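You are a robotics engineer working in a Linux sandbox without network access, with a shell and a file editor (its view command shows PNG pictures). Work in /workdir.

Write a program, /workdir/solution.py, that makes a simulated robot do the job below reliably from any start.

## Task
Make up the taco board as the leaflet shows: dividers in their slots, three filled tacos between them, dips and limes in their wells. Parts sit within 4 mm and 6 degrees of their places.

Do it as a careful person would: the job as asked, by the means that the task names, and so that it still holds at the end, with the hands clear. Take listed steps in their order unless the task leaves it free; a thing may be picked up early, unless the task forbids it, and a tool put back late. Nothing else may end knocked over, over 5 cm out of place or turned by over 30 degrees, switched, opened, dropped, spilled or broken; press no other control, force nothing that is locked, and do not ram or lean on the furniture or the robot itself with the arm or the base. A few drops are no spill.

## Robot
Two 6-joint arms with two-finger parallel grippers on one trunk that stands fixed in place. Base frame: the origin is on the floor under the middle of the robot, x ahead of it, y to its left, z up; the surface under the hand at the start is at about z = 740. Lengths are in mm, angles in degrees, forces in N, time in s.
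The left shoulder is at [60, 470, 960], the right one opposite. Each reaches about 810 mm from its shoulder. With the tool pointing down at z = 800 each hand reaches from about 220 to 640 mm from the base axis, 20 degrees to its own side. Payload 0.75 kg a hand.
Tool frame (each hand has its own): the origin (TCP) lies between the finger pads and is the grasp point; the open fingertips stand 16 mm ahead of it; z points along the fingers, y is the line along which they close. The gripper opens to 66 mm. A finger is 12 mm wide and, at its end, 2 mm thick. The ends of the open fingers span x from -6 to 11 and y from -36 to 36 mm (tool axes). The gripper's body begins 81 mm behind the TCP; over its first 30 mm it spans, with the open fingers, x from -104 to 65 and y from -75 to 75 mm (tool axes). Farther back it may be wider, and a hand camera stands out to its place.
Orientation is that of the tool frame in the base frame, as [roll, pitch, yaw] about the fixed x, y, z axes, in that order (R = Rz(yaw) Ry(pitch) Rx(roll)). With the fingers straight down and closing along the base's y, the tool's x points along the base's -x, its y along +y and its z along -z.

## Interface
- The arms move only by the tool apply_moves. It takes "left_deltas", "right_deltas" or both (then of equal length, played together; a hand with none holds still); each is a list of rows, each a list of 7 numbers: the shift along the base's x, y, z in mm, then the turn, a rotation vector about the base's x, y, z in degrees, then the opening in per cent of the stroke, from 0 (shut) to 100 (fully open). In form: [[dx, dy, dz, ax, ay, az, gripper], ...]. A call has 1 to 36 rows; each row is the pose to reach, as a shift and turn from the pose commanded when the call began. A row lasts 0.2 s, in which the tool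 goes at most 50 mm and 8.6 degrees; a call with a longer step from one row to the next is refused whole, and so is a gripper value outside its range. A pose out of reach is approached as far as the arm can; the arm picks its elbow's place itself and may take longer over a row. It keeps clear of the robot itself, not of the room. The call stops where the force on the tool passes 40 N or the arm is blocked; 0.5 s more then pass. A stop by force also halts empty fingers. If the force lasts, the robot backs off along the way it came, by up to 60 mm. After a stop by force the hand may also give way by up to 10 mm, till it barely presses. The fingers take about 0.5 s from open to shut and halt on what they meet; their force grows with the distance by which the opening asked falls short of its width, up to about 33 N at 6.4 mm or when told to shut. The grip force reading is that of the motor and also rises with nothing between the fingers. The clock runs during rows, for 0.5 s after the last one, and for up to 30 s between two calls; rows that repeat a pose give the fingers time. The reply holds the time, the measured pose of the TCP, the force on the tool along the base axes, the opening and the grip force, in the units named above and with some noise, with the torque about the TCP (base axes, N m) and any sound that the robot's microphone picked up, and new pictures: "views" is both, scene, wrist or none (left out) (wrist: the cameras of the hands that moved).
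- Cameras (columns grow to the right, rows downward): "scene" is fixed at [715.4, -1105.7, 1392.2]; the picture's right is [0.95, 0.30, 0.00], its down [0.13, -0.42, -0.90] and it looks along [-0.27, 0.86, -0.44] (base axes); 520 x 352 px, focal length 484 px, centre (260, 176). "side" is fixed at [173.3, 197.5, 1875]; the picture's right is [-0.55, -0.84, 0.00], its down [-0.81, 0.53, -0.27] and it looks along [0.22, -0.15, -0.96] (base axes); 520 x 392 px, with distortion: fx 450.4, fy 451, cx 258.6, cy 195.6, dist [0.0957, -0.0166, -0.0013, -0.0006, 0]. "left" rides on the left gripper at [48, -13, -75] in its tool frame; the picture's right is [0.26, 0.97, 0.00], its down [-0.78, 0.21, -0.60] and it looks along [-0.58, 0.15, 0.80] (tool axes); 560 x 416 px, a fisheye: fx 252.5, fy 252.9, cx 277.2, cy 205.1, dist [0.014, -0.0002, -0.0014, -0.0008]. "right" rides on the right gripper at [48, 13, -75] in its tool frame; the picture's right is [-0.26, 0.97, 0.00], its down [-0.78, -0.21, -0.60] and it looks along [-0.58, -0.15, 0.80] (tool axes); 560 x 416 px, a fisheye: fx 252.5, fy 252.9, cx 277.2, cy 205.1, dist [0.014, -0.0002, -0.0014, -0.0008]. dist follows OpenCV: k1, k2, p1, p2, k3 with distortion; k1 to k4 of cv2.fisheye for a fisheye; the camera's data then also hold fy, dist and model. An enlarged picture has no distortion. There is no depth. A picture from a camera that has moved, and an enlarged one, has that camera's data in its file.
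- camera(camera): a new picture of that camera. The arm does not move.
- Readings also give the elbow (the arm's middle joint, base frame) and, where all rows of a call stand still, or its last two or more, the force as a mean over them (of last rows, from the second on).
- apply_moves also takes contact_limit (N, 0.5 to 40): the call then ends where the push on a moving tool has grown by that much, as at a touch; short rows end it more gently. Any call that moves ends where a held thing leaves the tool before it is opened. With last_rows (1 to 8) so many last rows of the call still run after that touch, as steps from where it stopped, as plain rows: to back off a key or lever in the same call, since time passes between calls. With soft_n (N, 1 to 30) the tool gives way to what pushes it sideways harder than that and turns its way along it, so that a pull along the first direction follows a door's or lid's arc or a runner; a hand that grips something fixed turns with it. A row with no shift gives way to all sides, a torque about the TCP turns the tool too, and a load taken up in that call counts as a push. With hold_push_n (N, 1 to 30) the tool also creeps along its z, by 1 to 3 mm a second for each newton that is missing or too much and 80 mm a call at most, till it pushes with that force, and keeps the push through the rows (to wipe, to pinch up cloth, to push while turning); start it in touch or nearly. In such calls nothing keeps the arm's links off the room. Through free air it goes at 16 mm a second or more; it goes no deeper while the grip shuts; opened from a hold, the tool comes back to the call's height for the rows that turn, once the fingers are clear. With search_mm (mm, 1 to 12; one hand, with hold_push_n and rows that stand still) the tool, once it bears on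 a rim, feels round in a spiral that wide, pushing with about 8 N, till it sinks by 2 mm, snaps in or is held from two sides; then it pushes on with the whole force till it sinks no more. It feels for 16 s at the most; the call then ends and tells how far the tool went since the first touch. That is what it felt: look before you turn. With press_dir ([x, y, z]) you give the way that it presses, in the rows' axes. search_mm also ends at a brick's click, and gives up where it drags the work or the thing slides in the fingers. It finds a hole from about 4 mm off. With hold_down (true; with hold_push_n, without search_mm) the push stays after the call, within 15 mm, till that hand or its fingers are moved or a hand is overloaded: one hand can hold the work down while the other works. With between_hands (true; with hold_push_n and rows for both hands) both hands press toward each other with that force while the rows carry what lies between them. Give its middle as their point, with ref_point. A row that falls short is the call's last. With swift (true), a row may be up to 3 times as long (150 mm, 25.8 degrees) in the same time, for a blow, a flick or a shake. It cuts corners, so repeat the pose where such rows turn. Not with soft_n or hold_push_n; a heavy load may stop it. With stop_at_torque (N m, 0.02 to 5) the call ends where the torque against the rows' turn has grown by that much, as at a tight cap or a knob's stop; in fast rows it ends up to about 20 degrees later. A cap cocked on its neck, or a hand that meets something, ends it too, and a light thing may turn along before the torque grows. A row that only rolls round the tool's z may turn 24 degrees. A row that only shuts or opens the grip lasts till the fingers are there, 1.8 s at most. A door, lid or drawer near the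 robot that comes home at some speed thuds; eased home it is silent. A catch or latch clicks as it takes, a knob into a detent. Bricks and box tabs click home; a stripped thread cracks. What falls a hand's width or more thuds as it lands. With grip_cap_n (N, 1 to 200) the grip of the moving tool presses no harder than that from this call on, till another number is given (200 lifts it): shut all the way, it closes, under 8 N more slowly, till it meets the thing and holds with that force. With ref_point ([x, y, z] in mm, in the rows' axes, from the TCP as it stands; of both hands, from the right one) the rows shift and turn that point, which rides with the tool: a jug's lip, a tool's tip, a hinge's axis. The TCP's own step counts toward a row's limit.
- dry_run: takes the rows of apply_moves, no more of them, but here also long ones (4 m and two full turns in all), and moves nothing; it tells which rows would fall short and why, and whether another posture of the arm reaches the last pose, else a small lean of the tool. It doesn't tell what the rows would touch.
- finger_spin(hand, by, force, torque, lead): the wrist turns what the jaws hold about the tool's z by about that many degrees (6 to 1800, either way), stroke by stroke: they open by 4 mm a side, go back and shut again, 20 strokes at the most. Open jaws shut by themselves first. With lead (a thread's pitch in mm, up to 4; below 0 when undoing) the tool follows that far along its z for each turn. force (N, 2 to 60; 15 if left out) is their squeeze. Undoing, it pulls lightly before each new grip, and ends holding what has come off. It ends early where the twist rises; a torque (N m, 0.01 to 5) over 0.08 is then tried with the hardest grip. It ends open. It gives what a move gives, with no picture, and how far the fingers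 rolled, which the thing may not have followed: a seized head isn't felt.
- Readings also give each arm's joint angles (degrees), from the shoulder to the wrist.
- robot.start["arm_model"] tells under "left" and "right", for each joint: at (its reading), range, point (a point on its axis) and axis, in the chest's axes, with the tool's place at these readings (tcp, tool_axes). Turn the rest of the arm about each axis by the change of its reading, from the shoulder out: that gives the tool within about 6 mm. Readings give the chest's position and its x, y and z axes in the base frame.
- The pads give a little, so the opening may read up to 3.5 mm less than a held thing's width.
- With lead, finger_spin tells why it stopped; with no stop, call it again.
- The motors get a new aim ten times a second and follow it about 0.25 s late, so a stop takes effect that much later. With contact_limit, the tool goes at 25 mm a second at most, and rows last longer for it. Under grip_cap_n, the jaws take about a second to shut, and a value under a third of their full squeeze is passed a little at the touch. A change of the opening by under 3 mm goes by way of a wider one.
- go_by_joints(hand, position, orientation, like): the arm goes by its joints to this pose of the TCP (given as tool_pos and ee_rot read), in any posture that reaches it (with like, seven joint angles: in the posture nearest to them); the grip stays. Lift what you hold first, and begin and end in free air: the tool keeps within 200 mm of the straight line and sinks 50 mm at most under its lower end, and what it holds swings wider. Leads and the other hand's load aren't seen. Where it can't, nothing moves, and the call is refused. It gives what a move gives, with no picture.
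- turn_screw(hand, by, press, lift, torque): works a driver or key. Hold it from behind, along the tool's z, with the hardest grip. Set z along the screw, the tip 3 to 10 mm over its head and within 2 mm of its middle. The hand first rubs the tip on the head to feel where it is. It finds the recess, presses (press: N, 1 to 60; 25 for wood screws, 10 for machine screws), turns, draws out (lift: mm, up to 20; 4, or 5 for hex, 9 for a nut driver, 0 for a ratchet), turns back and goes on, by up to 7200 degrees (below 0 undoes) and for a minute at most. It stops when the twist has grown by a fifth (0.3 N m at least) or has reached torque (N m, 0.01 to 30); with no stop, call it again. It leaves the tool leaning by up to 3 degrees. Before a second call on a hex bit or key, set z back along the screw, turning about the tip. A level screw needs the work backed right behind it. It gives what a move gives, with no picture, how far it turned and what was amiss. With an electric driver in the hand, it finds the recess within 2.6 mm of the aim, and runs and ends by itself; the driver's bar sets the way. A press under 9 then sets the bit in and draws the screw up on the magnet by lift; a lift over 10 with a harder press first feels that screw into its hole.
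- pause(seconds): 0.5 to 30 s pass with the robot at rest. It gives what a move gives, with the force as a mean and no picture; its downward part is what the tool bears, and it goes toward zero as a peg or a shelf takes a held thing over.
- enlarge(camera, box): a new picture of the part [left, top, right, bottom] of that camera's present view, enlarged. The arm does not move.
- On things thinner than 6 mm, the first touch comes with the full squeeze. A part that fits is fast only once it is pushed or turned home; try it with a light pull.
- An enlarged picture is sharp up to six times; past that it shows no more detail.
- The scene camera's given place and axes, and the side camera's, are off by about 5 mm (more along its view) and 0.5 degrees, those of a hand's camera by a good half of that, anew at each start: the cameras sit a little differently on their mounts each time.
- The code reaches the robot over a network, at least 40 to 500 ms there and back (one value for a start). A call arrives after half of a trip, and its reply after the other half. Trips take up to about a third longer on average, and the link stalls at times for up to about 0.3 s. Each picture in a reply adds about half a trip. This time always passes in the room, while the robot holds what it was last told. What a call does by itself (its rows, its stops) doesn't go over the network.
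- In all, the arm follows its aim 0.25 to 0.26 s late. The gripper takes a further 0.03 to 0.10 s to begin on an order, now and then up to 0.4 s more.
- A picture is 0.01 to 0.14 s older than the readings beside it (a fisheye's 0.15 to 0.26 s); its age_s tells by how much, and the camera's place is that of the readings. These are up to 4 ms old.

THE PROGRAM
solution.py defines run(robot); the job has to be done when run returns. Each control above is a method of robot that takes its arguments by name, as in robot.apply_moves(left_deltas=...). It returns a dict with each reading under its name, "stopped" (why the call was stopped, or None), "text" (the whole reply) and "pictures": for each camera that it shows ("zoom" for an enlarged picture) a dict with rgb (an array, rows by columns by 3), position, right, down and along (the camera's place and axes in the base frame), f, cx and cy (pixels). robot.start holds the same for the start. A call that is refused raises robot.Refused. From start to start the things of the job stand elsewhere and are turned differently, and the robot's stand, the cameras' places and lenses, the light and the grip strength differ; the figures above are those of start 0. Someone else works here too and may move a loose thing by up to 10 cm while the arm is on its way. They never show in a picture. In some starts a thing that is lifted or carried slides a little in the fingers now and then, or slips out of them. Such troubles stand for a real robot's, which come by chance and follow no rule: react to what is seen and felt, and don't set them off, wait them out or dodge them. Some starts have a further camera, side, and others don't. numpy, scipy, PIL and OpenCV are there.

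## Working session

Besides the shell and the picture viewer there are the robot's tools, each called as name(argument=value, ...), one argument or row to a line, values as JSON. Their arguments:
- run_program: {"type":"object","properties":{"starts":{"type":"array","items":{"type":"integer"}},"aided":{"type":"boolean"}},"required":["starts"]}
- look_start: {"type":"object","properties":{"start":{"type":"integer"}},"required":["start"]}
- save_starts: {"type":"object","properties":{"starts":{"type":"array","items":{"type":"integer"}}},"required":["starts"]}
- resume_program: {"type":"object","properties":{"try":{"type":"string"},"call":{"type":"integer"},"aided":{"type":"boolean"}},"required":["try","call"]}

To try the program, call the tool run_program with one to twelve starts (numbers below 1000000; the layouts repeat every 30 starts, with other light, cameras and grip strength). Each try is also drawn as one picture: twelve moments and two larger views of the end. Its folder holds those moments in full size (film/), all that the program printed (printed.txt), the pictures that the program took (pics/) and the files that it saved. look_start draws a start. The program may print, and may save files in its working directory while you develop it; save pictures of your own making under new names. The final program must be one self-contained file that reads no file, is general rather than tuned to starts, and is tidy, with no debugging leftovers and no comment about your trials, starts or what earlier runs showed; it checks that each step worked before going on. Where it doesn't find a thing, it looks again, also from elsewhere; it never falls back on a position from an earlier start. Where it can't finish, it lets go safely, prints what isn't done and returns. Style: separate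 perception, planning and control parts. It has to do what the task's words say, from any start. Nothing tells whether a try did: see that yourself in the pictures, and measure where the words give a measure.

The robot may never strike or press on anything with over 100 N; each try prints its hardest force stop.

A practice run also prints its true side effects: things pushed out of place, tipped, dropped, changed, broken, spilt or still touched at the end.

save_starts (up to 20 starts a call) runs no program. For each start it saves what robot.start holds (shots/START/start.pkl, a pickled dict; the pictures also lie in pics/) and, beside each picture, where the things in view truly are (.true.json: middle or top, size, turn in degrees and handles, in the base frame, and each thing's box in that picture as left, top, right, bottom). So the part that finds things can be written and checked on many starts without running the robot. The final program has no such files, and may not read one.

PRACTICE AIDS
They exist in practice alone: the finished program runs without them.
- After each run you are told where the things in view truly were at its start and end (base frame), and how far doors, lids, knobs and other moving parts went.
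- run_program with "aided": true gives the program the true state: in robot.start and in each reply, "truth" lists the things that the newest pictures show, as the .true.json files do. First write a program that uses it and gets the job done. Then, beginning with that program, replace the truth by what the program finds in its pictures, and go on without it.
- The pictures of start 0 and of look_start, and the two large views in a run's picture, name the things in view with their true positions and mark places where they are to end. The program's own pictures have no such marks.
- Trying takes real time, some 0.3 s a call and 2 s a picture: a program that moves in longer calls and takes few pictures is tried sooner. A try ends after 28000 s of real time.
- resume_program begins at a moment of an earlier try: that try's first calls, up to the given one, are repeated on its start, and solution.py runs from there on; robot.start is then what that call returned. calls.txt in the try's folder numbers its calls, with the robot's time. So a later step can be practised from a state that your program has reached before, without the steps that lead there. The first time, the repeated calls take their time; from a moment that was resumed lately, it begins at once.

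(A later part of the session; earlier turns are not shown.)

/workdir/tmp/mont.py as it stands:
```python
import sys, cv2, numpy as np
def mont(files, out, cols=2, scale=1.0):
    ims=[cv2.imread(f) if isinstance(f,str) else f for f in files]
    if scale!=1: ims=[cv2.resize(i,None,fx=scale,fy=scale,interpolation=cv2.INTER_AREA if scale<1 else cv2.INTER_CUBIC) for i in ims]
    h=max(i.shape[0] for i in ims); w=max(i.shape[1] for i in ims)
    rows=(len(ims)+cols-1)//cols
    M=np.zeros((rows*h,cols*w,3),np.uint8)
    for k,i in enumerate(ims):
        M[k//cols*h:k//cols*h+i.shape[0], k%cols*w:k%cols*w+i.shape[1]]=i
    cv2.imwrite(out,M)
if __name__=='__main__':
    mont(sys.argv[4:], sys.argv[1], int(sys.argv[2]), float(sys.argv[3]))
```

run_program(
  starts=[0,3,8,10],
  aided=true,
)

```text
start 0: the program ran to its end; ended at 114 s after 72 calls; force stops 0; side effects: none; picture: runs/005_start0/film.png
truly, at the start (base frame, mm): taco board middle [451.0, 94.0, 752.0], turned -89.0 degrees; taco divider middle [359.0, 518.0, 766.0], turned -90.0 degrees; taco divider middle [359.0, 458.0, 766.0], turned -90.0 degrees; taco divider middle [359.0, 398.0, 766.0], turned -90.0 degrees; taco divider middle [359.0, 338.0, 766.0], turned -90.0 degrees; stand-up shell middle [546.0, 505.0, 774.0], turned 86.0 degrees; taco meat portion middle [547.0, -128.0, 754.0], turned -90.0 degrees; cheese stick middle [310.0, 12.0, 746.0], turned 180.0 degrees; tomato slice middle [608.0, 63.0, 746.0], turned 175.0 degrees; stand-up shell middle [519.0, 428.0, 774.0], turned -90.0 degrees; taco meat portion middle [547.0, -184.0, 754.0], turned -90.0 degrees; cheese stick middle [381.0, -184.0, 750.0], turned 111.0 degrees; avocado slice middle [258.0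, -74.0, 746.0], turned -9.0 degrees; stand-up shell middle [519.0, 343.0, 774.0], turned -90.0 degrees; taco meat portion middle [547.0, -240.0, 754.0], turned -90.0 degrees; cheese stick middle [406.0, -309.0, 750.0], turned 27.0 degrees
truly, at the end (base frame, mm): taco board middle [451.0, 94.0, 752.0], turned -89.0 degrees; taco divider middle [359.0, 518.0, 766.0], turned -90.0 degrees; taco divider middle [359.0, 458.0, 766.0], turned -90.0 degrees; taco divider middle [359.0, 398.0, 766.0], turned -90.0 degrees; taco divider middle [359.0, 338.0, 766.0], turned -90.0 degrees; stand-up shell middle [546.0, 505.0, 774.0], turned 86.0 degrees; taco meat portion middle [547.0, -128.0, 754.0], turned -90.0 degrees; cheese stick middle [310.0, 12.0, 746.0], turned 180.0 degrees; tomato slice middle [608.0, 63.0, 746.0], turned 175.0 degrees; stand-up shell middle [519.0, 428.0, 774.0], turned -90.0 degrees; taco meat portion middle [547.0, -184.0, 754.0], turned -90.0 degrees; cheese stick middle [381.0, -184.0, 750.0], turned 111.0 degrees; avocado slice middle [258.0, -74.0, 746.0], turned -9.0 degrees; stand-up shell middle [519.0, 343.0, 774.0], turned -90.0 degrees; taco meat portion middle [547.0, -240.0, 754.0], turned -90.0 degrees; cheese stick middle [406.0, -309.0, 750.0], turned 27.0 degrees
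0, 'foot_top_z': [744.0, 764.0]}, {'name': 'cheese stick', 'centre': [310.0, 12.0, 746.0], 'size': [24.0, 84.0, 12.0], 'yaw': 180.0, 'tilt': 0, 'foot_top_z': [740.0, 752.0]}, {'name': 'tomato slice', 'centre': [608.0, 63.0, 746.0], 'size': [25.0, 58.0, 12.0], 'yaw': 175.0, 'tilt': 0, 'foot_top_z': [740.0, 752.0]}, {'name': 'stand-up shell', 'centre': [519.0, 428.0, 774.0], 'size': [51.0, 124.0, 59.0], 'yaw': -90.0, 'tilt': 0, 'foot_top_z': [744.0, 803.0]}, {'name': 'taco meat portion', 'centre': [547.0, -184.0, 754.0], 'size': [25.0, 99.0, 20.0], 'yaw': -90.0, 'tilt': 0, 'foot_top_z': [744.0, 764.0]}, {'name': 'cheese stick', 'centre': [381.0, -184.0, 750.0], 'size': [24.0, 84.0, 12.0], 'yaw': 111.0, 'tilt': 0, 'foot_top_z': [744.0, 756.0]}, {'name': 'avocado slice', 'centre': [258.0, -74.0, 746.0], 'size': [25.0, 58.0, 12.0], 'yaw': -9.0, 'tilt': 0, 'foot_top_z': [740.0, 752.0]}, {'name': 'stand-up shell', 'centre': [519.0, 343.0, 774.0], 'size': [51.0, 124.0, 59.0], 'yaw': -90.0, 'tilt': 0, 'foot_top_z': [744.0, 803.0]}, {'name': 'taco meat portion', 'centre': [547.0, -240.0, 754.0], 'size': [25.0, 99.0, 20.0], 'yaw': -90.0, 'tilt': 0, 'foot_top_z': [744.0, 764.0]}, {'name': 'cheese stick', 'centre': [406.0, -309.0, 750.0], 'size': [24.0, 84.0, 12.0], 'yaw': 27.0, 'tilt': 0, 'foot_top_z': [744.0, 756.0]}], 'pictures': {}}
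63 grip left 89.5 cmd [448. 191. 857.] err [-1.7  1.6  0.3] [-0.3 -0.   0.5] F [4.4, -3.2, 1.1] op 40.2 0.1 
64 grip left 91.7 cmd [448. 191. 857.] err [-2.5  1.5  0.3] [-0.4  0.1  0. ] F [-3.6, 2.5, -0.3] op 20.0 0.0 
65 grip left 93.9 cmd [448. 191. 857.] err [-2.3  1.7  0.3] [-0.3  0.1 -0.1] F [1.5, -1.1, 2.3] op 0.0 25.9 
66  left 97.2 cmd [ 300.  450. 1000.] err [ 3.7 -2.5  4.7] [-0.6  0.  -0.1] F [7.8, -1.0, 0.4] op 66.3 0.0 
67 cal right 100.7 cmd [ 421.  -26. 1000.] err [ 0.6 -2.5 -0.8] [ 0.52  0.41 -0.06] F [-8.5, -13.3, -4.9] op 65.8 0.0 
68 cal right 103.3 cmd [421. -26. 900.] err [-1.4 -1.9 -0.7] [-0.1 -0.2  0.5] F [-12.2, -15.1, -2.0] op 65.8 0.0 
69 cal right 105.5 cmd [451.  34. 850.] err [-1.2 -3.7 -3.1] [-0.52  0.3   0.3 ] F [-8.1, -15.8, 1.6] op 65.8 0.1 
70 cal right 107.8 cmd [351.  -6. 860.] err [ -1.3  -2.1 -17.9] [-1.6  0.3  0.1] F [8.4, 13.9, -2.2] op 65.8 0.1 
71 cal right 110.9 cmd [421. -26. 880.] err [-1.8 -0.5 -0.5] [ 0.26  0.66 -0.2 ] F [-12.9, -15.0, -1.4] op 65.8 0.0 
72 cal right 113.2 cmd [ 451. -156.  900.] err [ -2.3  -0.9 -15. ] [-0.8   2.9   0.08] F [11.3, 9.6, -0.1] op 65.8 0.1 
115.38270831108093

start 3: the program ran to its end; ended at 87 s after 72 calls; force stops 0; side effects: none; picture: runs/005_start3/film.png
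truly, at the start (base frame, mm): taco board middle [413.0, 101.0, 752.0], turned -84.0 degrees; taco divider middle [341.0, 505.0, 766.0], turned 102.0 degrees; taco divider middle [309.0, 458.0, 766.0], turned -90.0 degrees; taco divider middle [333.0, 395.0, 766.0], turned 79.0 degrees; taco divider middle [309.0, 338.0, 766.0], turned -90.0 degrees; stand-up shell middle [469.0, 513.0, 774.0], turned -90.0 degrees; taco meat portion middle [656.0, -209.0, 750.0], turned -25.0 degrees; cheese stick middle [320.0, -124.0, 750.0], turned -100.0 degrees; tomato slice middle [236.0, 199.0, 746.0], turned -167.0 degrees; stand-up shell middle [469.0, 428.0, 774.0], turned -90.0 degrees; taco meat portion middle [525.0, -315.0, 754.0], turned 0.0 degrees; cheese stick middle [379.0, -184.0, 750.0], turned -90.0 degrees; avocado slice middle [404.0, -418.0, 746.0], turned 44.0 degrees; stand-up shell middle [446.0, 331.0, 774.0], turned -92.0 degrees; taco meat portion middle [497.0, -240.0, 754.0], turned -90.0 degrees; cheese stick middle [379.0, -240.0, 750.0], turned -90.0 degrees
truly, at the end (base frame, mm): taco board middle [413.0, 101.0, 752.0], turned -84.0 degrees; taco divider middle [341.0, 505.0, 766.0], turned 102.0 degrees; taco divider middle [309.0, 458.0, 766.0], turned -90.0 degrees; taco divider middle [333.0, 395.0, 766.0], turned 79.0 degrees; taco divider middle [309.0, 338.0, 766.0], turned -90.0 degrees; stand-up shell middle [469.0, 513.0, 774.0], turned -90.0 degrees; taco meat portion middle [656.0, -209.0, 750.0], turned -25.0 degrees; cheese stick middle [320.0, -124.0, 750.0], turned -100.0 degrees; tomato slice middle [236.0, 199.0, 746.0], turned -167.0 degrees; stand-up shell middle [469.0, 428.0, 774.0], turned -90.0 degrees; taco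 meat portion middle [525.0, -315.0, 754.0], turned 0.0 degrees; cheese stick middle [379.0, -184.0, 750.0], turned -90.0 degrees; avocado slice middle [404.0, -418.0, 746.0], turned 44.0 degrees; stand-up shell middle [446.0, 331.0, 774.0], turned -92.0 degrees; taco meat portion middle [497.0, -240.0, 754.0], turned -90.0 degrees; cheese stick middle [379.0, -240.0, 750.0], turned -90.0 degrees
 'tilt': 0, 'foot_top_z': [740.0, 760.0]}, {'name': 'cheese stick', 'centre': [320.0, -124.0, 750.0], 'size': [24.0, 84.0, 12.0], 'yaw': -100.0, 'tilt': 0, 'foot_top_z': [744.0, 756.0]}, {'name': 'tomato slice', 'centre': [236.0, 199.0, 746.0], 'size': [25.0, 58.0, 12.0], 'yaw': -167.0, 'tilt': 0, 'foot_top_z': [740.0, 752.0]}, {'name': 'stand-up shell', 'centre': [469.0, 428.0, 774.0], 'size': [51.0, 124.0, 59.0], 'yaw': -90.0, 'tilt': 0, 'foot_top_z': [744.0, 803.0]}, {'name': 'taco meat portion', 'centre': [525.0, -315.0, 754.0], 'size': [25.0, 99.0, 20.0], 'yaw': 0.0, 'tilt': 0, 'foot_top_z': [744.0, 764.0]}, {'name': 'cheese stick', 'centre': [379.0, -184.0, 750.0], 'size': [24.0, 84.0, 12.0], 'yaw': -90.0, 'tilt': 0, 'foot_top_z': [744.0, 756.0]}, {'name': 'avocado slice', 'centre': [404.0, -418.0, 746.0], 'size': [25.0, 58.0, 12.0], 'yaw': 44.0, 'tilt': 0, 'foot_top_z': [740.0, 752.0]}, {'name': 'stand-up shell', 'centre': [446.0, 331.0, 774.0], 'size': [51.0, 124.0, 59.0], 'yaw': -92.0, 'tilt': 0, 'foot_top_z': [744.0, 803.0]}, {'name': 'taco meat portion', 'centre': [497.0, -240.0, 754.0], 'size': [25.0, 99.0, 20.0], 'yaw': -90.0, 'tilt': 0, 'foot_top_z': [744.0, 764.0]}, {'name': 'cheese stick', 'centre': [379.0, -240.0, 750.0], 'size': [24.0, 84.0, 12.0], 'yaw': -90.0, 'tilt': 0, 'foot_top_z': [744.0, 756.0]}], 'pictures': {}}
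63 grip left 68.4 cmd [410. 198. 857.] err [-3.   3.4  1.9] [-0.4  0.2  0.2] F [1.6, -1.0, 0.9] op 39.9 0.1 
64 grip left 70.1 cmd [410. 198. 857.] err [-3.   3.3  1.8] [-0.4  0.2  0.2] F [-2.0, 1.6, 0.6] op 20.0 0.0 
65 grip left 71.7 cmd [410. 198. 857.] err [-3.3  3.4  1.8] [-0.4  0.2  0.2] F [1.4, -0.9, 0.6] op 0.0 15.5 
66  left 74.1 cmd [ 300.  450. 1000.] err [ 1.2 -0.9  1.9] [-0.9  0.3  0. ] F [5.8, -1.4, 0.8] op 65.9 0.0 
67 cal right 77.2 cmd [ 383.  -19. 1000.] err [-1.2 -1.7  0.8] [0.67 0.73 0.04] F [-5.7, -10.7, -3.1] op 66.1 0.0 
68 cal right 79.3 cmd [383. -19. 900.] err [-3.3 -1.8  0.6] [ 0.1 -0.3  0.4] F [-9.0, -11.9, -0.7] op 66.1 0.0 
69 cal right 81.1 cmd [413.  41. 850.] err [-2.4 -5.4 -1.3] [-0.44  0.4   0.45] F [-5.3, -12.6, 1.5] op 66.1 0.0 
70 cal right 82.9 cmd [313.   1. 860.] err [ -2.   -2.8 -16.1] [-1.2  0.4  0.1] F [4.6, 11.0, -2.7] op 66.1 0.1 
71 cal right 85.6 cmd [383. -19. 880.] err [-2.1 -2.9  1. ] [ 0.24  1.02 -0.1 ] F [-9.3, -12.0, -1.2] op 66.1 0.0 
72 cal right 87.4 cmd [ 413. -149.  900.] err [ -5.7  -0.7 -11.8] [-1.    2.9  -0.13] F [7.7, 7.4, -1.1] op 66.1 0.1 
94.96703171730042

start 8: the program ran to its end; ended at 113 s after 72 calls; force stops 0; side effects: none; picture: runs/005_start8/film.png
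truly, at the start (base frame, mm): taco board middle [410.0, 6.0, 752.0], turned -89.0 degrees; taco divider middle [299.0, 403.0, 766.0], turned 74.0 degrees; taco divider middle [309.0, 358.0, 766.0], turned -90.0 degrees; taco divider middle [309.0, 298.0, 766.0], turned -90.0 degrees; taco divider middle [323.0, 245.0, 766.0], turned 94.0 degrees; stand-up shell middle [469.0, 413.0, 774.0], turned -90.0 degrees; taco meat portion middle [502.0, -224.0, 754.0], turned -91.0 degrees; cheese stick middle [269.0, -300.0, 750.0], turned 163.0 degrees; tomato slice middle [260.0, 57.0, 746.0], turned -19.0 degrees; stand-up shell middle [469.0, 328.0, 774.0], turned -90.0 degrees; taco meat portion middle [502.0, -280.0, 754.0], turned -91.0 degrees; cheese stick middle [384.0, -278.0, 750.0], turned -91.0 degrees; avocado slice middle [245.0, -59.0, 746.0], turned -93.0 degrees; stand-up shell middle [469.0, 243.0, 774.0], turned -90.0 degrees; taco meat portion middle [501.0, -336.0, 754.0], turned -91.0 degrees; cheese stick middle [383.0, -334.0, 750.0], turned -91.0 degrees
truly, at the end (base frame, mm): taco board middle [410.0, 6.0, 752.0], turned -89.0 degrees; taco divider middle [299.0, 403.0, 766.0], turned 74.0 degrees; taco divider middle [309.0, 358.0, 766.0], turned -90.0 degrees; taco divider middle [309.0, 298.0, 766.0], turned -90.0 degrees; taco divider middle [323.0, 245.0, 766.0], turned 94.0 degrees; stand-up shell middle [469.0, 413.0, 774.0], turned -90.0 degrees; taco meat portion middle [502.0, -224.0, 754.0], turned -91.0 degrees; cheese stick middle [269.0, -300.0, 750.0], turned 163.0 degrees; tomato slice middle [260.0, 57.0, 746.0], turned -19.0 degrees; stand-up shell middle [469.0, 328.0, 774.0], turned -90.0 degrees; taco meat portion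 middle [502.0, -280.0, 754.0], turned -91.0 degrees; cheese stick middle [384.0, -278.0, 750.0], turned -91.0 degrees; avocado slice middle [245.0, -59.0, 746.0], turned -93.0 degrees; stand-up shell middle [469.0, 243.0, 774.0], turned -90.0 degrees; taco meat portion middle [501.0, -336.0, 754.0], turned -91.0 degrees; cheese stick middle [383.0, -334.0, 750.0], turned -91.0 degrees
'tilt': 0, 'foot_top_z': [744.0, 764.0]}, {'name': 'cheese stick', 'centre': [269.0, -300.0, 750.0], 'size': [24.0, 84.0, 12.0], 'yaw': 163.0, 'tilt': 0, 'foot_top_z': [744.0, 756.0]}, {'name': 'tomato slice', 'centre': [260.0, 57.0, 746.0], 'size': [25.0, 58.0, 12.0], 'yaw': -19.0, 'tilt': 0, 'foot_top_z': [740.0, 752.0]}, {'name': 'stand-up shell', 'centre': [469.0, 328.0, 774.0], 'size': [51.0, 124.0, 59.0], 'yaw': -90.0, 'tilt': 0, 'foot_top_z': [744.0, 803.0]}, {'name': 'taco meat portion', 'centre': [502.0, -280.0, 754.0], 'size': [25.0, 99.0, 20.0], 'yaw': -91.0, 'tilt': 0, 'foot_top_z': [744.0, 764.0]}, {'name': 'cheese stick', 'centre': [384.0, -278.0, 750.0], 'size': [24.0, 84.0, 12.0], 'yaw': -91.0, 'tilt': 0, 'foot_top_z': [744.0, 756.0]}, {'name': 'avocado slice', 'centre': [245.0, -59.0, 746.0], 'size': [25.0, 58.0, 12.0], 'yaw': -93.0, 'tilt': 0, 'foot_top_z': [740.0, 752.0]}, {'name': 'stand-up shell', 'centre': [469.0, 243.0, 774.0], 'size': [51.0, 124.0, 59.0], 'yaw': -90.0, 'tilt': 0, 'foot_top_z': [744.0, 803.0]}, {'name': 'taco meat portion', 'centre': [501.0, -336.0, 754.0], 'size': [25.0, 99.0, 20.0], 'yaw': -91.0, 'tilt': 0, 'foot_top_z': [744.0, 764.0]}, {'name': 'cheese stick', 'centre': [383.0, -334.0, 750.0], 'size': [24.0, 84.0, 12.0], 'yaw': -91.0, 'tilt': 0, 'foot_top_z': [744.0, 756.0]}], 'pictures': {}}
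63 grip left 89.4 cmd [407. 103. 857.] err [-1.9  3.   3.4] [-0.3  0.  -0.1] F [-5.4, 5.3, 0.2] op 39.7 0.0 
64 grip left 91.3 cmd [407. 103. 857.] err [-2.3  3.3  2.1] [-0.3  0.1  0. ] F [-5.4, 5.4, -0.4] op 20.0 0.0 
65 grip left 93.4 cmd [407. 103. 857.] err [-1.8  3.5  2.1] [-0.2  0.  -0.1] F [-2.5, 1.5, 0.7] op 0.1 25.2 
66  left 97.0 cmd [ 300.  450. 1000.] err [ 3.7 -3.8  6.5] [-0.9  0.2  0. ] F [7.2, -0.8, 1.7] op 65.9 0.0 
67 cal right 99.9 cmd [ 380. -114. 1000.] err [-4.2 -4.4 -1.2] [ 0.11  0.75 -0.13] F [-5.6, -7.2, -1.5] op 66.2 0.2 
68 cal right 102.4 cmd [ 380. -114.  900.] err [-3.8 -2.2  2.2] [-0.1 -0.5  0.3] F [-7.6, -7.3, -0.4] op 66.2 0.1 
69 cal right 104.7 cmd [410. -54. 850.] err [ 0.3 -3.   4.3] [ 0.09 -0.4   0.05] F [1.0, 1.1, 3.8] op 66.2 0.2 
70 cal right 107.0 cmd [310. -94. 860.] err [ -1.4  -2.3 -12.2] [-1.1  0.4  0.3] F [5.0, 8.3, -3.5] op 66.2 0.0 
71 cal right 110.2 cmd [ 380. -114.  880.] err [-5.1 -2.4  0.3] [0.21 0.57 0.1 ] F [-7.2, -7.2, -0.6] op 66.2 0.1 
72 cal right 112.5 cmd [ 410. -244.  900.] err [-4.2  0.1 -8. ] [-0.5   2.7  -0.01] F [8.5, 6.3, -0.9] op 66.2 0.0 
116.0021424293518

start 10: the program ran to its end; ended at 109 s after 72 calls; force stops 0; side effects: none; picture: runs/005_start10/film.png
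truly, at the start (base frame, mm): taco board middle [414.0, 94.0, 752.0], turned -90.0 degrees; taco divider middle [309.0, 518.0, 766.0], turned -90.0 degrees; taco divider middle [336.0, 452.0, 766.0], turned 113.0 degrees; taco divider middle [309.0, 398.0, 766.0], turned -90.0 degrees; taco divider middle [309.0, 338.0, 766.0], turned -90.0 degrees; stand-up shell middle [435.0, 537.0, 774.0], turned 87.0 degrees; taco meat portion middle [497.0, -128.0, 754.0], turned -90.0 degrees; cheese stick middle [379.0, -128.0, 750.0], turned -90.0 degrees; tomato slice middle [269.0, -155.0, 750.0], turned -112.0 degrees; stand-up shell middle [469.0, 428.0, 774.0], turned -90.0 degrees; taco meat portion middle [497.0, -184.0, 754.0], turned -90.0 degrees; cheese stick middle [379.0, -184.0, 750.0], turned -90.0 degrees; avocado slice middle [233.0, 94.0, 746.0], turned 4.0 degrees; stand-up shell middle [446.0, 351.0, 774.0], turned -84.0 degrees; taco meat portion middle [497.0, -240.0, 754.0], turned -90.0 degrees; cheese stick middle [379.0, -240.0, 750.0], turned -90.0 degrees
truly, at the end (base frame, mm): taco board middle [414.0, 94.0, 752.0], turned -90.0 degrees; taco divider middle [309.0, 518.0, 766.0], turned -90.0 degrees; taco divider middle [336.0, 452.0, 766.0], turned 113.0 degrees; taco divider middle [309.0, 398.0, 766.0], turned -90.0 degrees; taco divider middle [309.0, 338.0, 766.0], turned -90.0 degrees; stand-up shell middle [435.0, 537.0, 774.0], turned 87.0 degrees; taco meat portion middle [497.0, -128.0, 754.0], turned -90.0 degrees; cheese stick middle [379.0, -128.0, 750.0], turned -90.0 degrees; tomato slice middle [269.0, -155.0, 750.0], turned -112.0 degrees; stand-up shell middle [469.0, 428.0, 774.0], turned -90.0 degrees; taco meat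 portion middle [497.0, -184.0, 754.0], turned -90.0 degrees; cheese stick middle [379.0, -184.0, 750.0], turned -90.0 degrees; avocado slice middle [233.0, 94.0, 746.0], turned 4.0 degrees; stand-up shell middle [446.0, 351.0, 774.0], turned -84.0 degrees; taco meat portion middle [497.0, -240.0, 754.0], turned -90.0 degrees; cheese stick middle [379.0, -240.0, 750.0], turned -90.0 degrees
0, 'foot_top_z': [744.0, 764.0]}, {'name': 'cheese stick', 'centre': [379.0, -128.0, 750.0], 'size': [24.0, 84.0, 12.0], 'yaw': -90.0, 'tilt': 0, 'foot_top_z': [744.0, 756.0]}, {'name': 'tomato slice', 'centre': [269.0, -155.0, 750.0], 'size': [25.0, 58.0, 12.0], 'yaw': -112.0, 'tilt': 0, 'foot_top_z': [744.0, 756.0]}, {'name': 'stand-up shell', 'centre': [469.0, 428.0, 774.0], 'size': [51.0, 124.0, 59.0], 'yaw': -90.0, 'tilt': 0, 'foot_top_z': [744.0, 803.0]}, {'name': 'taco meat portion', 'centre': [497.0, -184.0, 754.0], 'size': [25.0, 99.0, 20.0], 'yaw': -90.0, 'tilt': 0, 'foot_top_z': [744.0, 764.0]}, {'name': 'cheese stick', 'centre': [379.0, -184.0, 750.0], 'size': [24.0, 84.0, 12.0], 'yaw': -90.0, 'tilt': 0, 'foot_top_z': [744.0, 756.0]}, {'name': 'avocado slice', 'centre': [233.0, 94.0, 746.0], 'size': [25.0, 58.0, 12.0], 'yaw': 4.0, 'tilt': 0, 'foot_top_z': [740.0, 752.0]}, {'name': 'stand-up shell', 'centre': [446.0, 351.0, 774.0], 'size': [51.0, 124.0, 59.0], 'yaw': -84.0, 'tilt': 0, 'foot_top_z': [744.0, 803.0]}, {'name': 'taco meat portion', 'centre': [497.0, -240.0, 754.0], 'size': [25.0, 99.0, 20.0], 'yaw': -90.0, 'tilt': 0, 'foot_top_z': [744.0, 764.0]}, {'name': 'cheese stick', 'centre': [379.0, -240.0, 750.0], 'size': [24.0, 84.0, 12.0], 'yaw': -90.0, 'tilt': 0, 'foot_top_z': [744.0, 756.0]}], 'pictures': {}}
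63 grip left 86.0 cmd [411. 191. 857.] err [-1.4  1.7  4.3] [-0.5 -0.2  0.1] F [0.0, 0.2, 0.3] op 39.8 0.1 
64 grip left 88.1 cmd [411. 191. 857.] err [-1.5  1.6  3.8] [-0.4 -0.1  0.1] F [-0.5, 0.3, 0.6] op 20.1 0.0 
65 grip left 90.1 cmd [411. 191. 857.] err [-1.7  1.6  3.7] [-0.4 -0.1  0.1] F [-0.8, 1.4, 0.9] op 0.0 21.1 
66  left 93.1 cmd [ 300.  450. 1000.] err [ 2.8 -0.8  3.8] [-0.7  0.3 -0.2] F [4.8, -0.9, -0.6] op 65.8 0.1 
67 cal right 96.3 cmd [ 384.  -26. 1000.] err [-1.5 -3.9 -4.1] [ 0.03  0.71 -0.07] F [-6.5, -10.8, -3.1] op 65.8 0.1 
68 cal right 98.8 cmd [384. -26. 900.] err [-2.1 -2.1 -0.4] [-0.1 -0.   0.4] F [-8.8, -12.3, -2.3] op 65.8 0.0 
69 cal right 101.0 cmd [414.  34. 850.] err [-2.  -7.3 -1.2] [-0.35  0.4   0.3 ] F [-4.4, -11.6, 0.8] op 65.8 0.2 
70 cal right 103.2 cmd [314.  -6. 860.] err [ -3.5  -3.2 -17.5] [-1.4   0.5  -0.09] F [4.7, 9.5, -2.2] op 65.8 0.1 
71 cal right 106.3 cmd [384. -26. 880.] err [-4.  -2.6 -0.5] [ 0.19  0.93 -0.1 ] F [-8.6, -11.4, -2.2] op 65.8 0.1 
72 cal right 108.5 cmd [ 414. -156.  900.] err [ -3.5  -4.9 -12.8] [-1.09  2.9  -0.23] F [9.0, 6.7, -1.5] op 65.8 0.0 
108.70198249816895
```

```bash
cd /workdir && cut -c1-150 runs/005_start0/printed.txt | sed 's/ left / /; s/op 6.*//' | head -82; python3 - <<'E'
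import pickle
L=pickle.load(open('/workdir/runs/005_start0/log.pkl','rb'))
print(L[62]['r']['text'])
import numpy as np
print(np.round(np.diff([l['wall'] for l in L[1:]]),1))
E
ls runs/005_start0/pics | grep png | tr '\n' ' '; cd runs/005_start0/pics; python3 /workdir/tmp/mont.py /workdir/tmp/a.png 3 1 00[1-9]_left.png 06*_left.png
```

```text
1  right 1.9 cmd [ 300. -400. 1000.] err [3.1 2.1 2.8] [ 0.2  0.3 -0. ] F [6.0, 1.6, 2.0] 
2 cal 3.7 cmd [ 451.   94. 1000.] err [-1.9  0.7  3.4] [-0.09  0.1  -0.13] F [-7.6, 8.1, -3.0] 
3 cal 5.8 cmd [451. 154. 900.] err [ 1.2 -0.3  9.4] [-0.6 -0.9 -0. ] F [0.8, -1.5, 3.5] 
4 cal 7.7 cmd [481. 194. 840.] err [-0.1  0.   9.2] [-0.7 -0.8 -0. ] F [1.1, -2.3, 4.9] 
5 cal 10.0 cmd [481.  94. 850.] err [0.3 4.3 5.2] [-0.35 -0.2  -0.1 ] F [0.2, -0.3, 2.3] 
6 cal 12.3 cmd [391.  94. 860.] err [ -3.6   4.5 -13. ] [0.8 0.6 0.1] F [2.3, -3.0, -4.3] 
7 cal 15.4 cmd [451. 194. 880.] err [ -3.4   0.8 -12.1] [ 0.39  2.53 -0.17] F [5.6, -5.6, -3.2] 
8 cal 20.4 cmd [451. 154. 880.] err [-0.8  1.2  4.7] [ 0.87 -0.5   0.1 ] F [-9.2, 7.4, -0.7] 
9 cal 24.9 cmd [351. 294. 900.] err [-1.3 -1.2  0.4] [-0.56  1.56 -0.09] F [7.4, -5.0, -2.6] 
10 cal 27.6 cmd [501. 344. 900.] err [-3.  -2.1  4.1] [-0.9   1.5   0.19] F [-8.4, 2.3, -0.5] 
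time: 27.6
left_tool_pos: [498.0, 341.9, 904.1]
left_ee_rot: [-178.5, 0.9, 90.2]
left_contact_force: [-8.4, 2.3, -0.5]
left_wrist_torque: [-0.16, -0.2, 0.04]
left_opening: 65.8
left_grip_force: 0.0
left_joint angles: [15.7, 24.6, 0.0, 85.6, 1.3, 71.0, -74.6]
left_elbow: [234.1, 419.2, 1208.8]
right_tool_pos: [300.0, -399.8, 1002.1]
right_ee_rot: [179.7, -0.4, 179.8]
right_contact_force: [2.6, 0.4, -1.0]
right_wrist_torque: [-0.06, 0.0, -0.05]
right_opening: 65.8
right_grip_force: 0.1
right_joint angles: [16.1, -19.2, 0.0, 121.0, 0.4, 78.6, 16.1]
right_elbow: [19.2, -481.2, 1262.7]
left joints allow a turn about the tool's z of: [100.0, -250.0]
chest position: [-0.0, -0.0, 960.0]
chest axes: [[1.0, 0.0, 0.0], [0.0, 1.0, 0.0], [0.0, 0.0, 1.0]]
31.633907318115234
11  31.4 cmd [451. 194. 860.] err [-2.2  2.3  5.4] [-0.5 -0.2 -0.3] F [-8.0, 5.7, 0.6] 
12 step0 32.5 cmd [452.5 194.  860. ] err [-2.4  1.1  5.1] [-0.6 -0.2 -0.2] F [-8.0, 5.1, -0.1] 
13 step0 33.7 cmd [454. 194. 860.] err [-3.1  0.6  5.6] [-0.7 -0.3 -0.2] F [-9.4, 6.2, -0.1] 
14 step0 34.8 cmd [455.5 194.  860. ] err [-2.6  0.3  4.9] [-0.7 -0.3 -0.1] F [-8.7, 5.4, 0.1] 
15 step0 35.9 cmd [457. 194. 860.] err [-3.1  0.6  5. ] [-0.7 -0.2 -0.1] F [-8.7, 4.3, -0.5] 
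16 step0 36.9 cmd [458.5 194.  860. ] err [-3.   0.   5.2] [-0.7 -0.3 -0.1] F [-8.6, 5.6, 0.6] 
17 step0 38.0 cmd [460. 194. 860.] err [-3.3  0.3  4.6] [-0.7 -0.3 -0.1] F [-8.5, 5.2, 0.2] 
18 step0 39.2 cmd [458.5 194.  860. ] err [-1.6  0.2  4.7] [-0.7 -0.3 -0.1] F [-4.4, 3.8, 0.6] 
19 step0 40.2 cmd [457. 194. 860.] err [-0.2  0.3  4.5] [-0.7 -0.3 -0.1] F [2.9, -1.5, 2.7] 
20 step0 41.5 cmd [455.5 194.  860. ] err [-1.   1.5  2.2] [-0.4  0.1 -0.1] F [4.2, -2.3, 2.5] 
21 step0 42.6 cmd [454. 194. 860.] err [-0.7  1.9  0.4] [-0.3  0.2 -0.1] F [5.1, -2.9, 1.0] 
22 step0 43.8 cmd [452.5 194.  860. ] err [-0.3  1.6  0. ] [-0.3  0.3 -0.1] F [5.0, -3.4, 1.1] 
23 step0 44.9 cmd [451. 194. 860.] err [-1.   2.3 -2.5] [-0.1  0.5 -0.1] F [6.4, -4.3, 0.0] 
24 step0 46.0 cmd [449.5 194.  860. ] err [-1.6  2.3 -4. ] [ 0.   0.7 -0.1] F [6.9, -3.8, -0.4] 
25 step0 47.1 cmd [448. 194. 860.] err [-1.3  2.3 -5.1] [ 0.1  0.8 -0.1] F [8.6, -4.6, 0.1] 
26 step1 48.2 cmd [448.  195.5 860. ] err [-1.9  1.  -5.9] [ 0.1  0.9 -0.1] F [7.3, -4.7, -0.2] 
27 step1 49.2 cmd [448. 197. 860.] err [-3.1  0.3 -7. ] [ 0.3  1.1 -0.1] F [9.1, -6.3, -1.4] 
28 step1 50.4 cmd [448.  198.5 860. ] err [-3.1  0.3 -7.7] [ 0.3  1.1 -0.1] F [8.9, -6.6, -1.7] 
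29 step1 51.5 cmd [448. 200. 860.] err [-2.9 -0.1 -8. ] [ 0.3  1.1 -0.1] F [8.3, -6.0, -1.9] 
30 step1 52.6 cmd [448.  201.5 860. ] err [-3.1 -0.2 -8.7] [ 0.4  1.2 -0.1] F [8.7, -7.0, -1.6] 
31 step1 53.7 cmd [448. 203. 860.] err [-2.8  0.  -9.8] [ 0.4  1.3 -0.1] F [8.8, -6.8, -2.0] 
32 step1 54.9 cmd [448.  201.5 860. ] err [-2.8  1.6 -9.7] [ 0.4  1.3 -0.1] F [8.4, -5.7, -2.0] 
33 step1 56.0 cmd [448. 200. 860.] err [-3.   2.9 -9.5] [ 0.4  1.2 -0.1] F [3.1, -1.9, -3.3] 
34 step1 57.1 cmd [448.  198.5 860. ] err [-3.5  3.6 -9.1] [ 0.4  1.2 -0.1] F [-0.6, 0.7, -4.7] 
35 step1 58.2 cmd [448. 197. 860.] err [-3.5  3.3 -8. ] [ 0.3  1.  -0.1] F [-2.6, 2.1, -3.4] 
36 step1 59.2 cmd [448.  195.5 860. ] err [-3.2  3.4 -7. ] [ 0.2  1.  -0.1] F [-2.6, 2.3, -3.9] 
37 step1 60.4 cmd [448. 194. 860.] err [-2.7  3.8 -6. ] [ 0.1  0.8 -0.1] F [-2.0, 2.9, -4.0] 
38 step1 61.5 cmd [448.  192.5 860. ] err [-2.3  4.1 -4.5] [ 0.   0.6 -0.1] F [-3.8, 3.4, -2.2] 
39 step1 62.6 cmd [448. 191. 860.] err [-2.2  3.8 -3.5] [-0.1  0.5 -0.1] F [-4.5, 3.2, -2.7] 
40 step2 63.7 cmd [448.  191.  861.5] err [-2.4  3.7 -4.8] [ 0.   0.6 -0.1] F [-1.1, 2.3, -2.5] 
41 step2 64.8 cmd [448. 191. 863.] err [-2.9  3.8 -5.2] [ 0.1  0.8 -0.1] F [-3.5, 3.1, -2.3] 
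42 step2 65.9 cmd [448.  191.  864.5] err [-2.9  3.8 -6.4] [ 0.1  0.8 -0.1] F [-0.8, 0.3, -2.4] 
43 step2 67.1 cmd [448. 191. 866.] err [-3.   3.6 -6.9] [ 0.2  0.9 -0.1] F [-3.0, 2.6, -2.9] 
44 step2 68.1 cmd [448.  191.  867.5] err [-3.2  3.7 -8. ] [ 0.2  1.  -0.1] F [-0.6, 0.9, -3.5] 
45 step2 69.2 cmd [448. 191. 869.] err [-3.1  3.7 -8.5] [ 0.3  1.  -0.1] F [-3.7, 2.4, -2.8] 
46 step2 70.3 cmd [448.  191.  867.5] err [-2.9  3.5 -6.6] [ 0.3  1.  -0.1] F [0.2, -0.2, -2.3] 
47 step2 71.6 cmd [448. 191. 866.] err [-3.1  3.3 -4.9] [ 0.2  0.9 -0.1] F [-0.5, 0.7, -1.6] 
48 step2 72.7 cmd [448.  191.  864.5] err [-2.   3.  -3.1] [ 0.1  0.7 -0.1] F [2.7, -1.7, -0.1] 
49 step2 73.8 cmd [448. 191. 863.] err [-1.7  2.7 -1.6] [ 0.   0.6 -0.1] F [3.8, -2.4, -0.2] 
50 step2 75.0 cmd [448.  191.  861.5] err [-1.1  2.  -0.2] [-0.2  0.4 -0.1] F [5.2, -3.0, 0.9] 
51 step2 76.0 cmd [448. 191. 860.] err [-0.8  1.8  1.2] [-0.2  0.3 -0.1] F [4.9, -2.3, 1.5] 
52 step2 77.1 cmd [448.  191.  858.5] err [-1.   2.   1.9] [-0.3  0.2 -0.1] F [4.6, -2.6, 1.5] 
53 step2 78.2 cmd [448. 191. 857.] err [-0.7  1.4  2.7] [-0.4  0.1 -0.1] F [4.2, -2.7, 1.8] 
54 yaw 79.2 cmd [448. 191. 857.] err [-1.5  2.1  0.9] [-0.3 -0.  -0.1] F [2.1, -1.7, 1.1] 
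55 yaw 80.4 cmd [448. 191. 857.] err [-1.2  2.2  0.8] [-0.3  -0.11 -0.2 ] F [3.3, -1.4, 1.2] 
56 yaw 81.5 cmd [448. 191. 857.] err [-1.5  1.9  0.7] [-0.4  -0.02 -0.3 ] F [0.0, 0.2, 0.3] 
57 yaw 82.5 cmd [448. 191. 857.] err [-1.3  2.1  0.7] [-0.3  -0.02 -0.3 ] F [1.3, -1.2, 1.0] 
58 yaw 83.6 cmd [448. 191. 857.] err [-1.6  1.8  0.6] [-0.4  -0.02  0.3 ] F [-1.0, 2.1, -0.6] 
59 yaw 84.7 cmd [448. 191. 857.] err [-1.3  1.8  0.6] [-0.4  -0.12  0.6 ] F [2.6, -2.3, 1.3] 
60 yaw 86.0 cmd [448. 191. 857.] err [-1.3  1.5  0.7] [-0.5  -0.01  0.3 ] F [-0.4, 0.6, -0.7] 
61 yaw 87.1 cmd [448. 191. 857.] err [-1.3  1.5  0.6] [-0.4 -0.   0.7] F [5.1, -3.4, 1.5] 
left hand would fall short: row 1, 2 (row 1: the arm is stretched; short by 17.0 mm and 0.0 degrees; no clear posture reaches the last pose from here)
[3.  3.2 3.2 3.2 2.9 3.9 4.1 3.9 2.9 2.6 0.7 0.8 1.2 0.7 1.  1.  0.8 1.4
 0.8 0.8 0.7 0.6 1.3 0.7 0.7 0.7 0.7 1.4 0.8 0.8 0.7 1.  1.3 0.8 0.7 0.9
 0.8 1.3 0.7 0.7 0.7 0.8 1.1 0.7 0.7 0.8 0.7 1.3 0.9 0.7 1.  1.  1.2 0.9
 1.  1.  0.9 1.4 1.  1.2 0.7 3.2 3.2 2.8 2.5 4.3 3.4 3.8 3.4 4.3 3.8]
000_left.png 000_right.png 000_scene.png 000_side.png 002_left.png 003_left.png 005_left.png 006_left.png 007_left.png 009_left.png 010_left.png 012_left.png 013_left.png 077_left.png 079_left.png 080_left.png 083_right.png 084_right.png 086_right.png 087_right.png 088_right.png 090_right.png [ WARN:0@0.049] global loadsave.cpp:275 findDecoder imread_('06*_left.png'): can't open/read file: check file path/integrity
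Traceback (most recent call last):
  File "/workdir/tmp/mont.py", line 12, in <module>
    mont(sys.argv[4:], sys.argv[1], int(sys.argv[2]), float(sys.argv[3]))
    ~~~~^^^^^^^^^^^^^^^^^^^^^^^^^^^^^^^^^^^^^^^^^^^^^^^^^^^^^^^^^^^^^^^^^
  File "/workdir/tmp/mont.py", line 5, in mont
    h=max(i.shape[0] for i in ims); w=max(i.shape[1] for i in ims)
  File "/workdir/tmp/mont.py", line 5, in <genexpr>
    h=max(i.shape[0] for i in ims); w=max(i.shape[1] for i in ims)
          ^^^^^^^
AttributeError: 'NoneType' object has no attribute 'shape'
```

View /workdir/tmp/a.png

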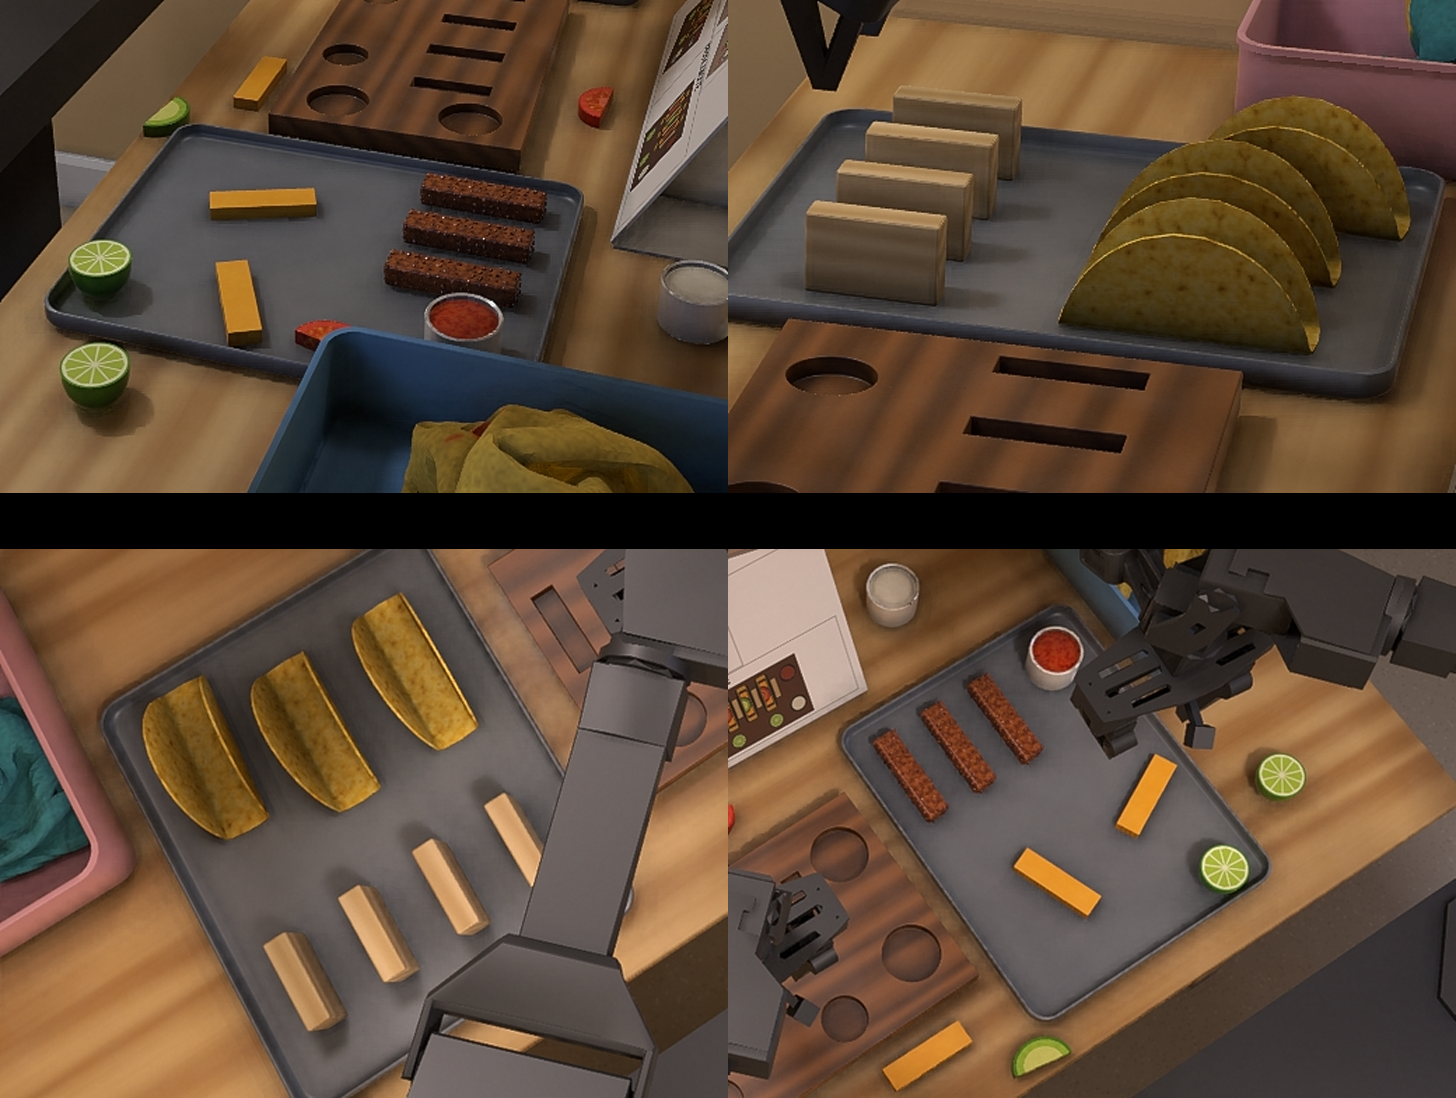

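```bash
cd /workdir/runs/005_start0/pics; python3 /workdir/tmp/mont.py /workdir/tmp/a.png 3 0.9 $(ls *_left.png | tail -n +2)
```

```text
(no output)
```

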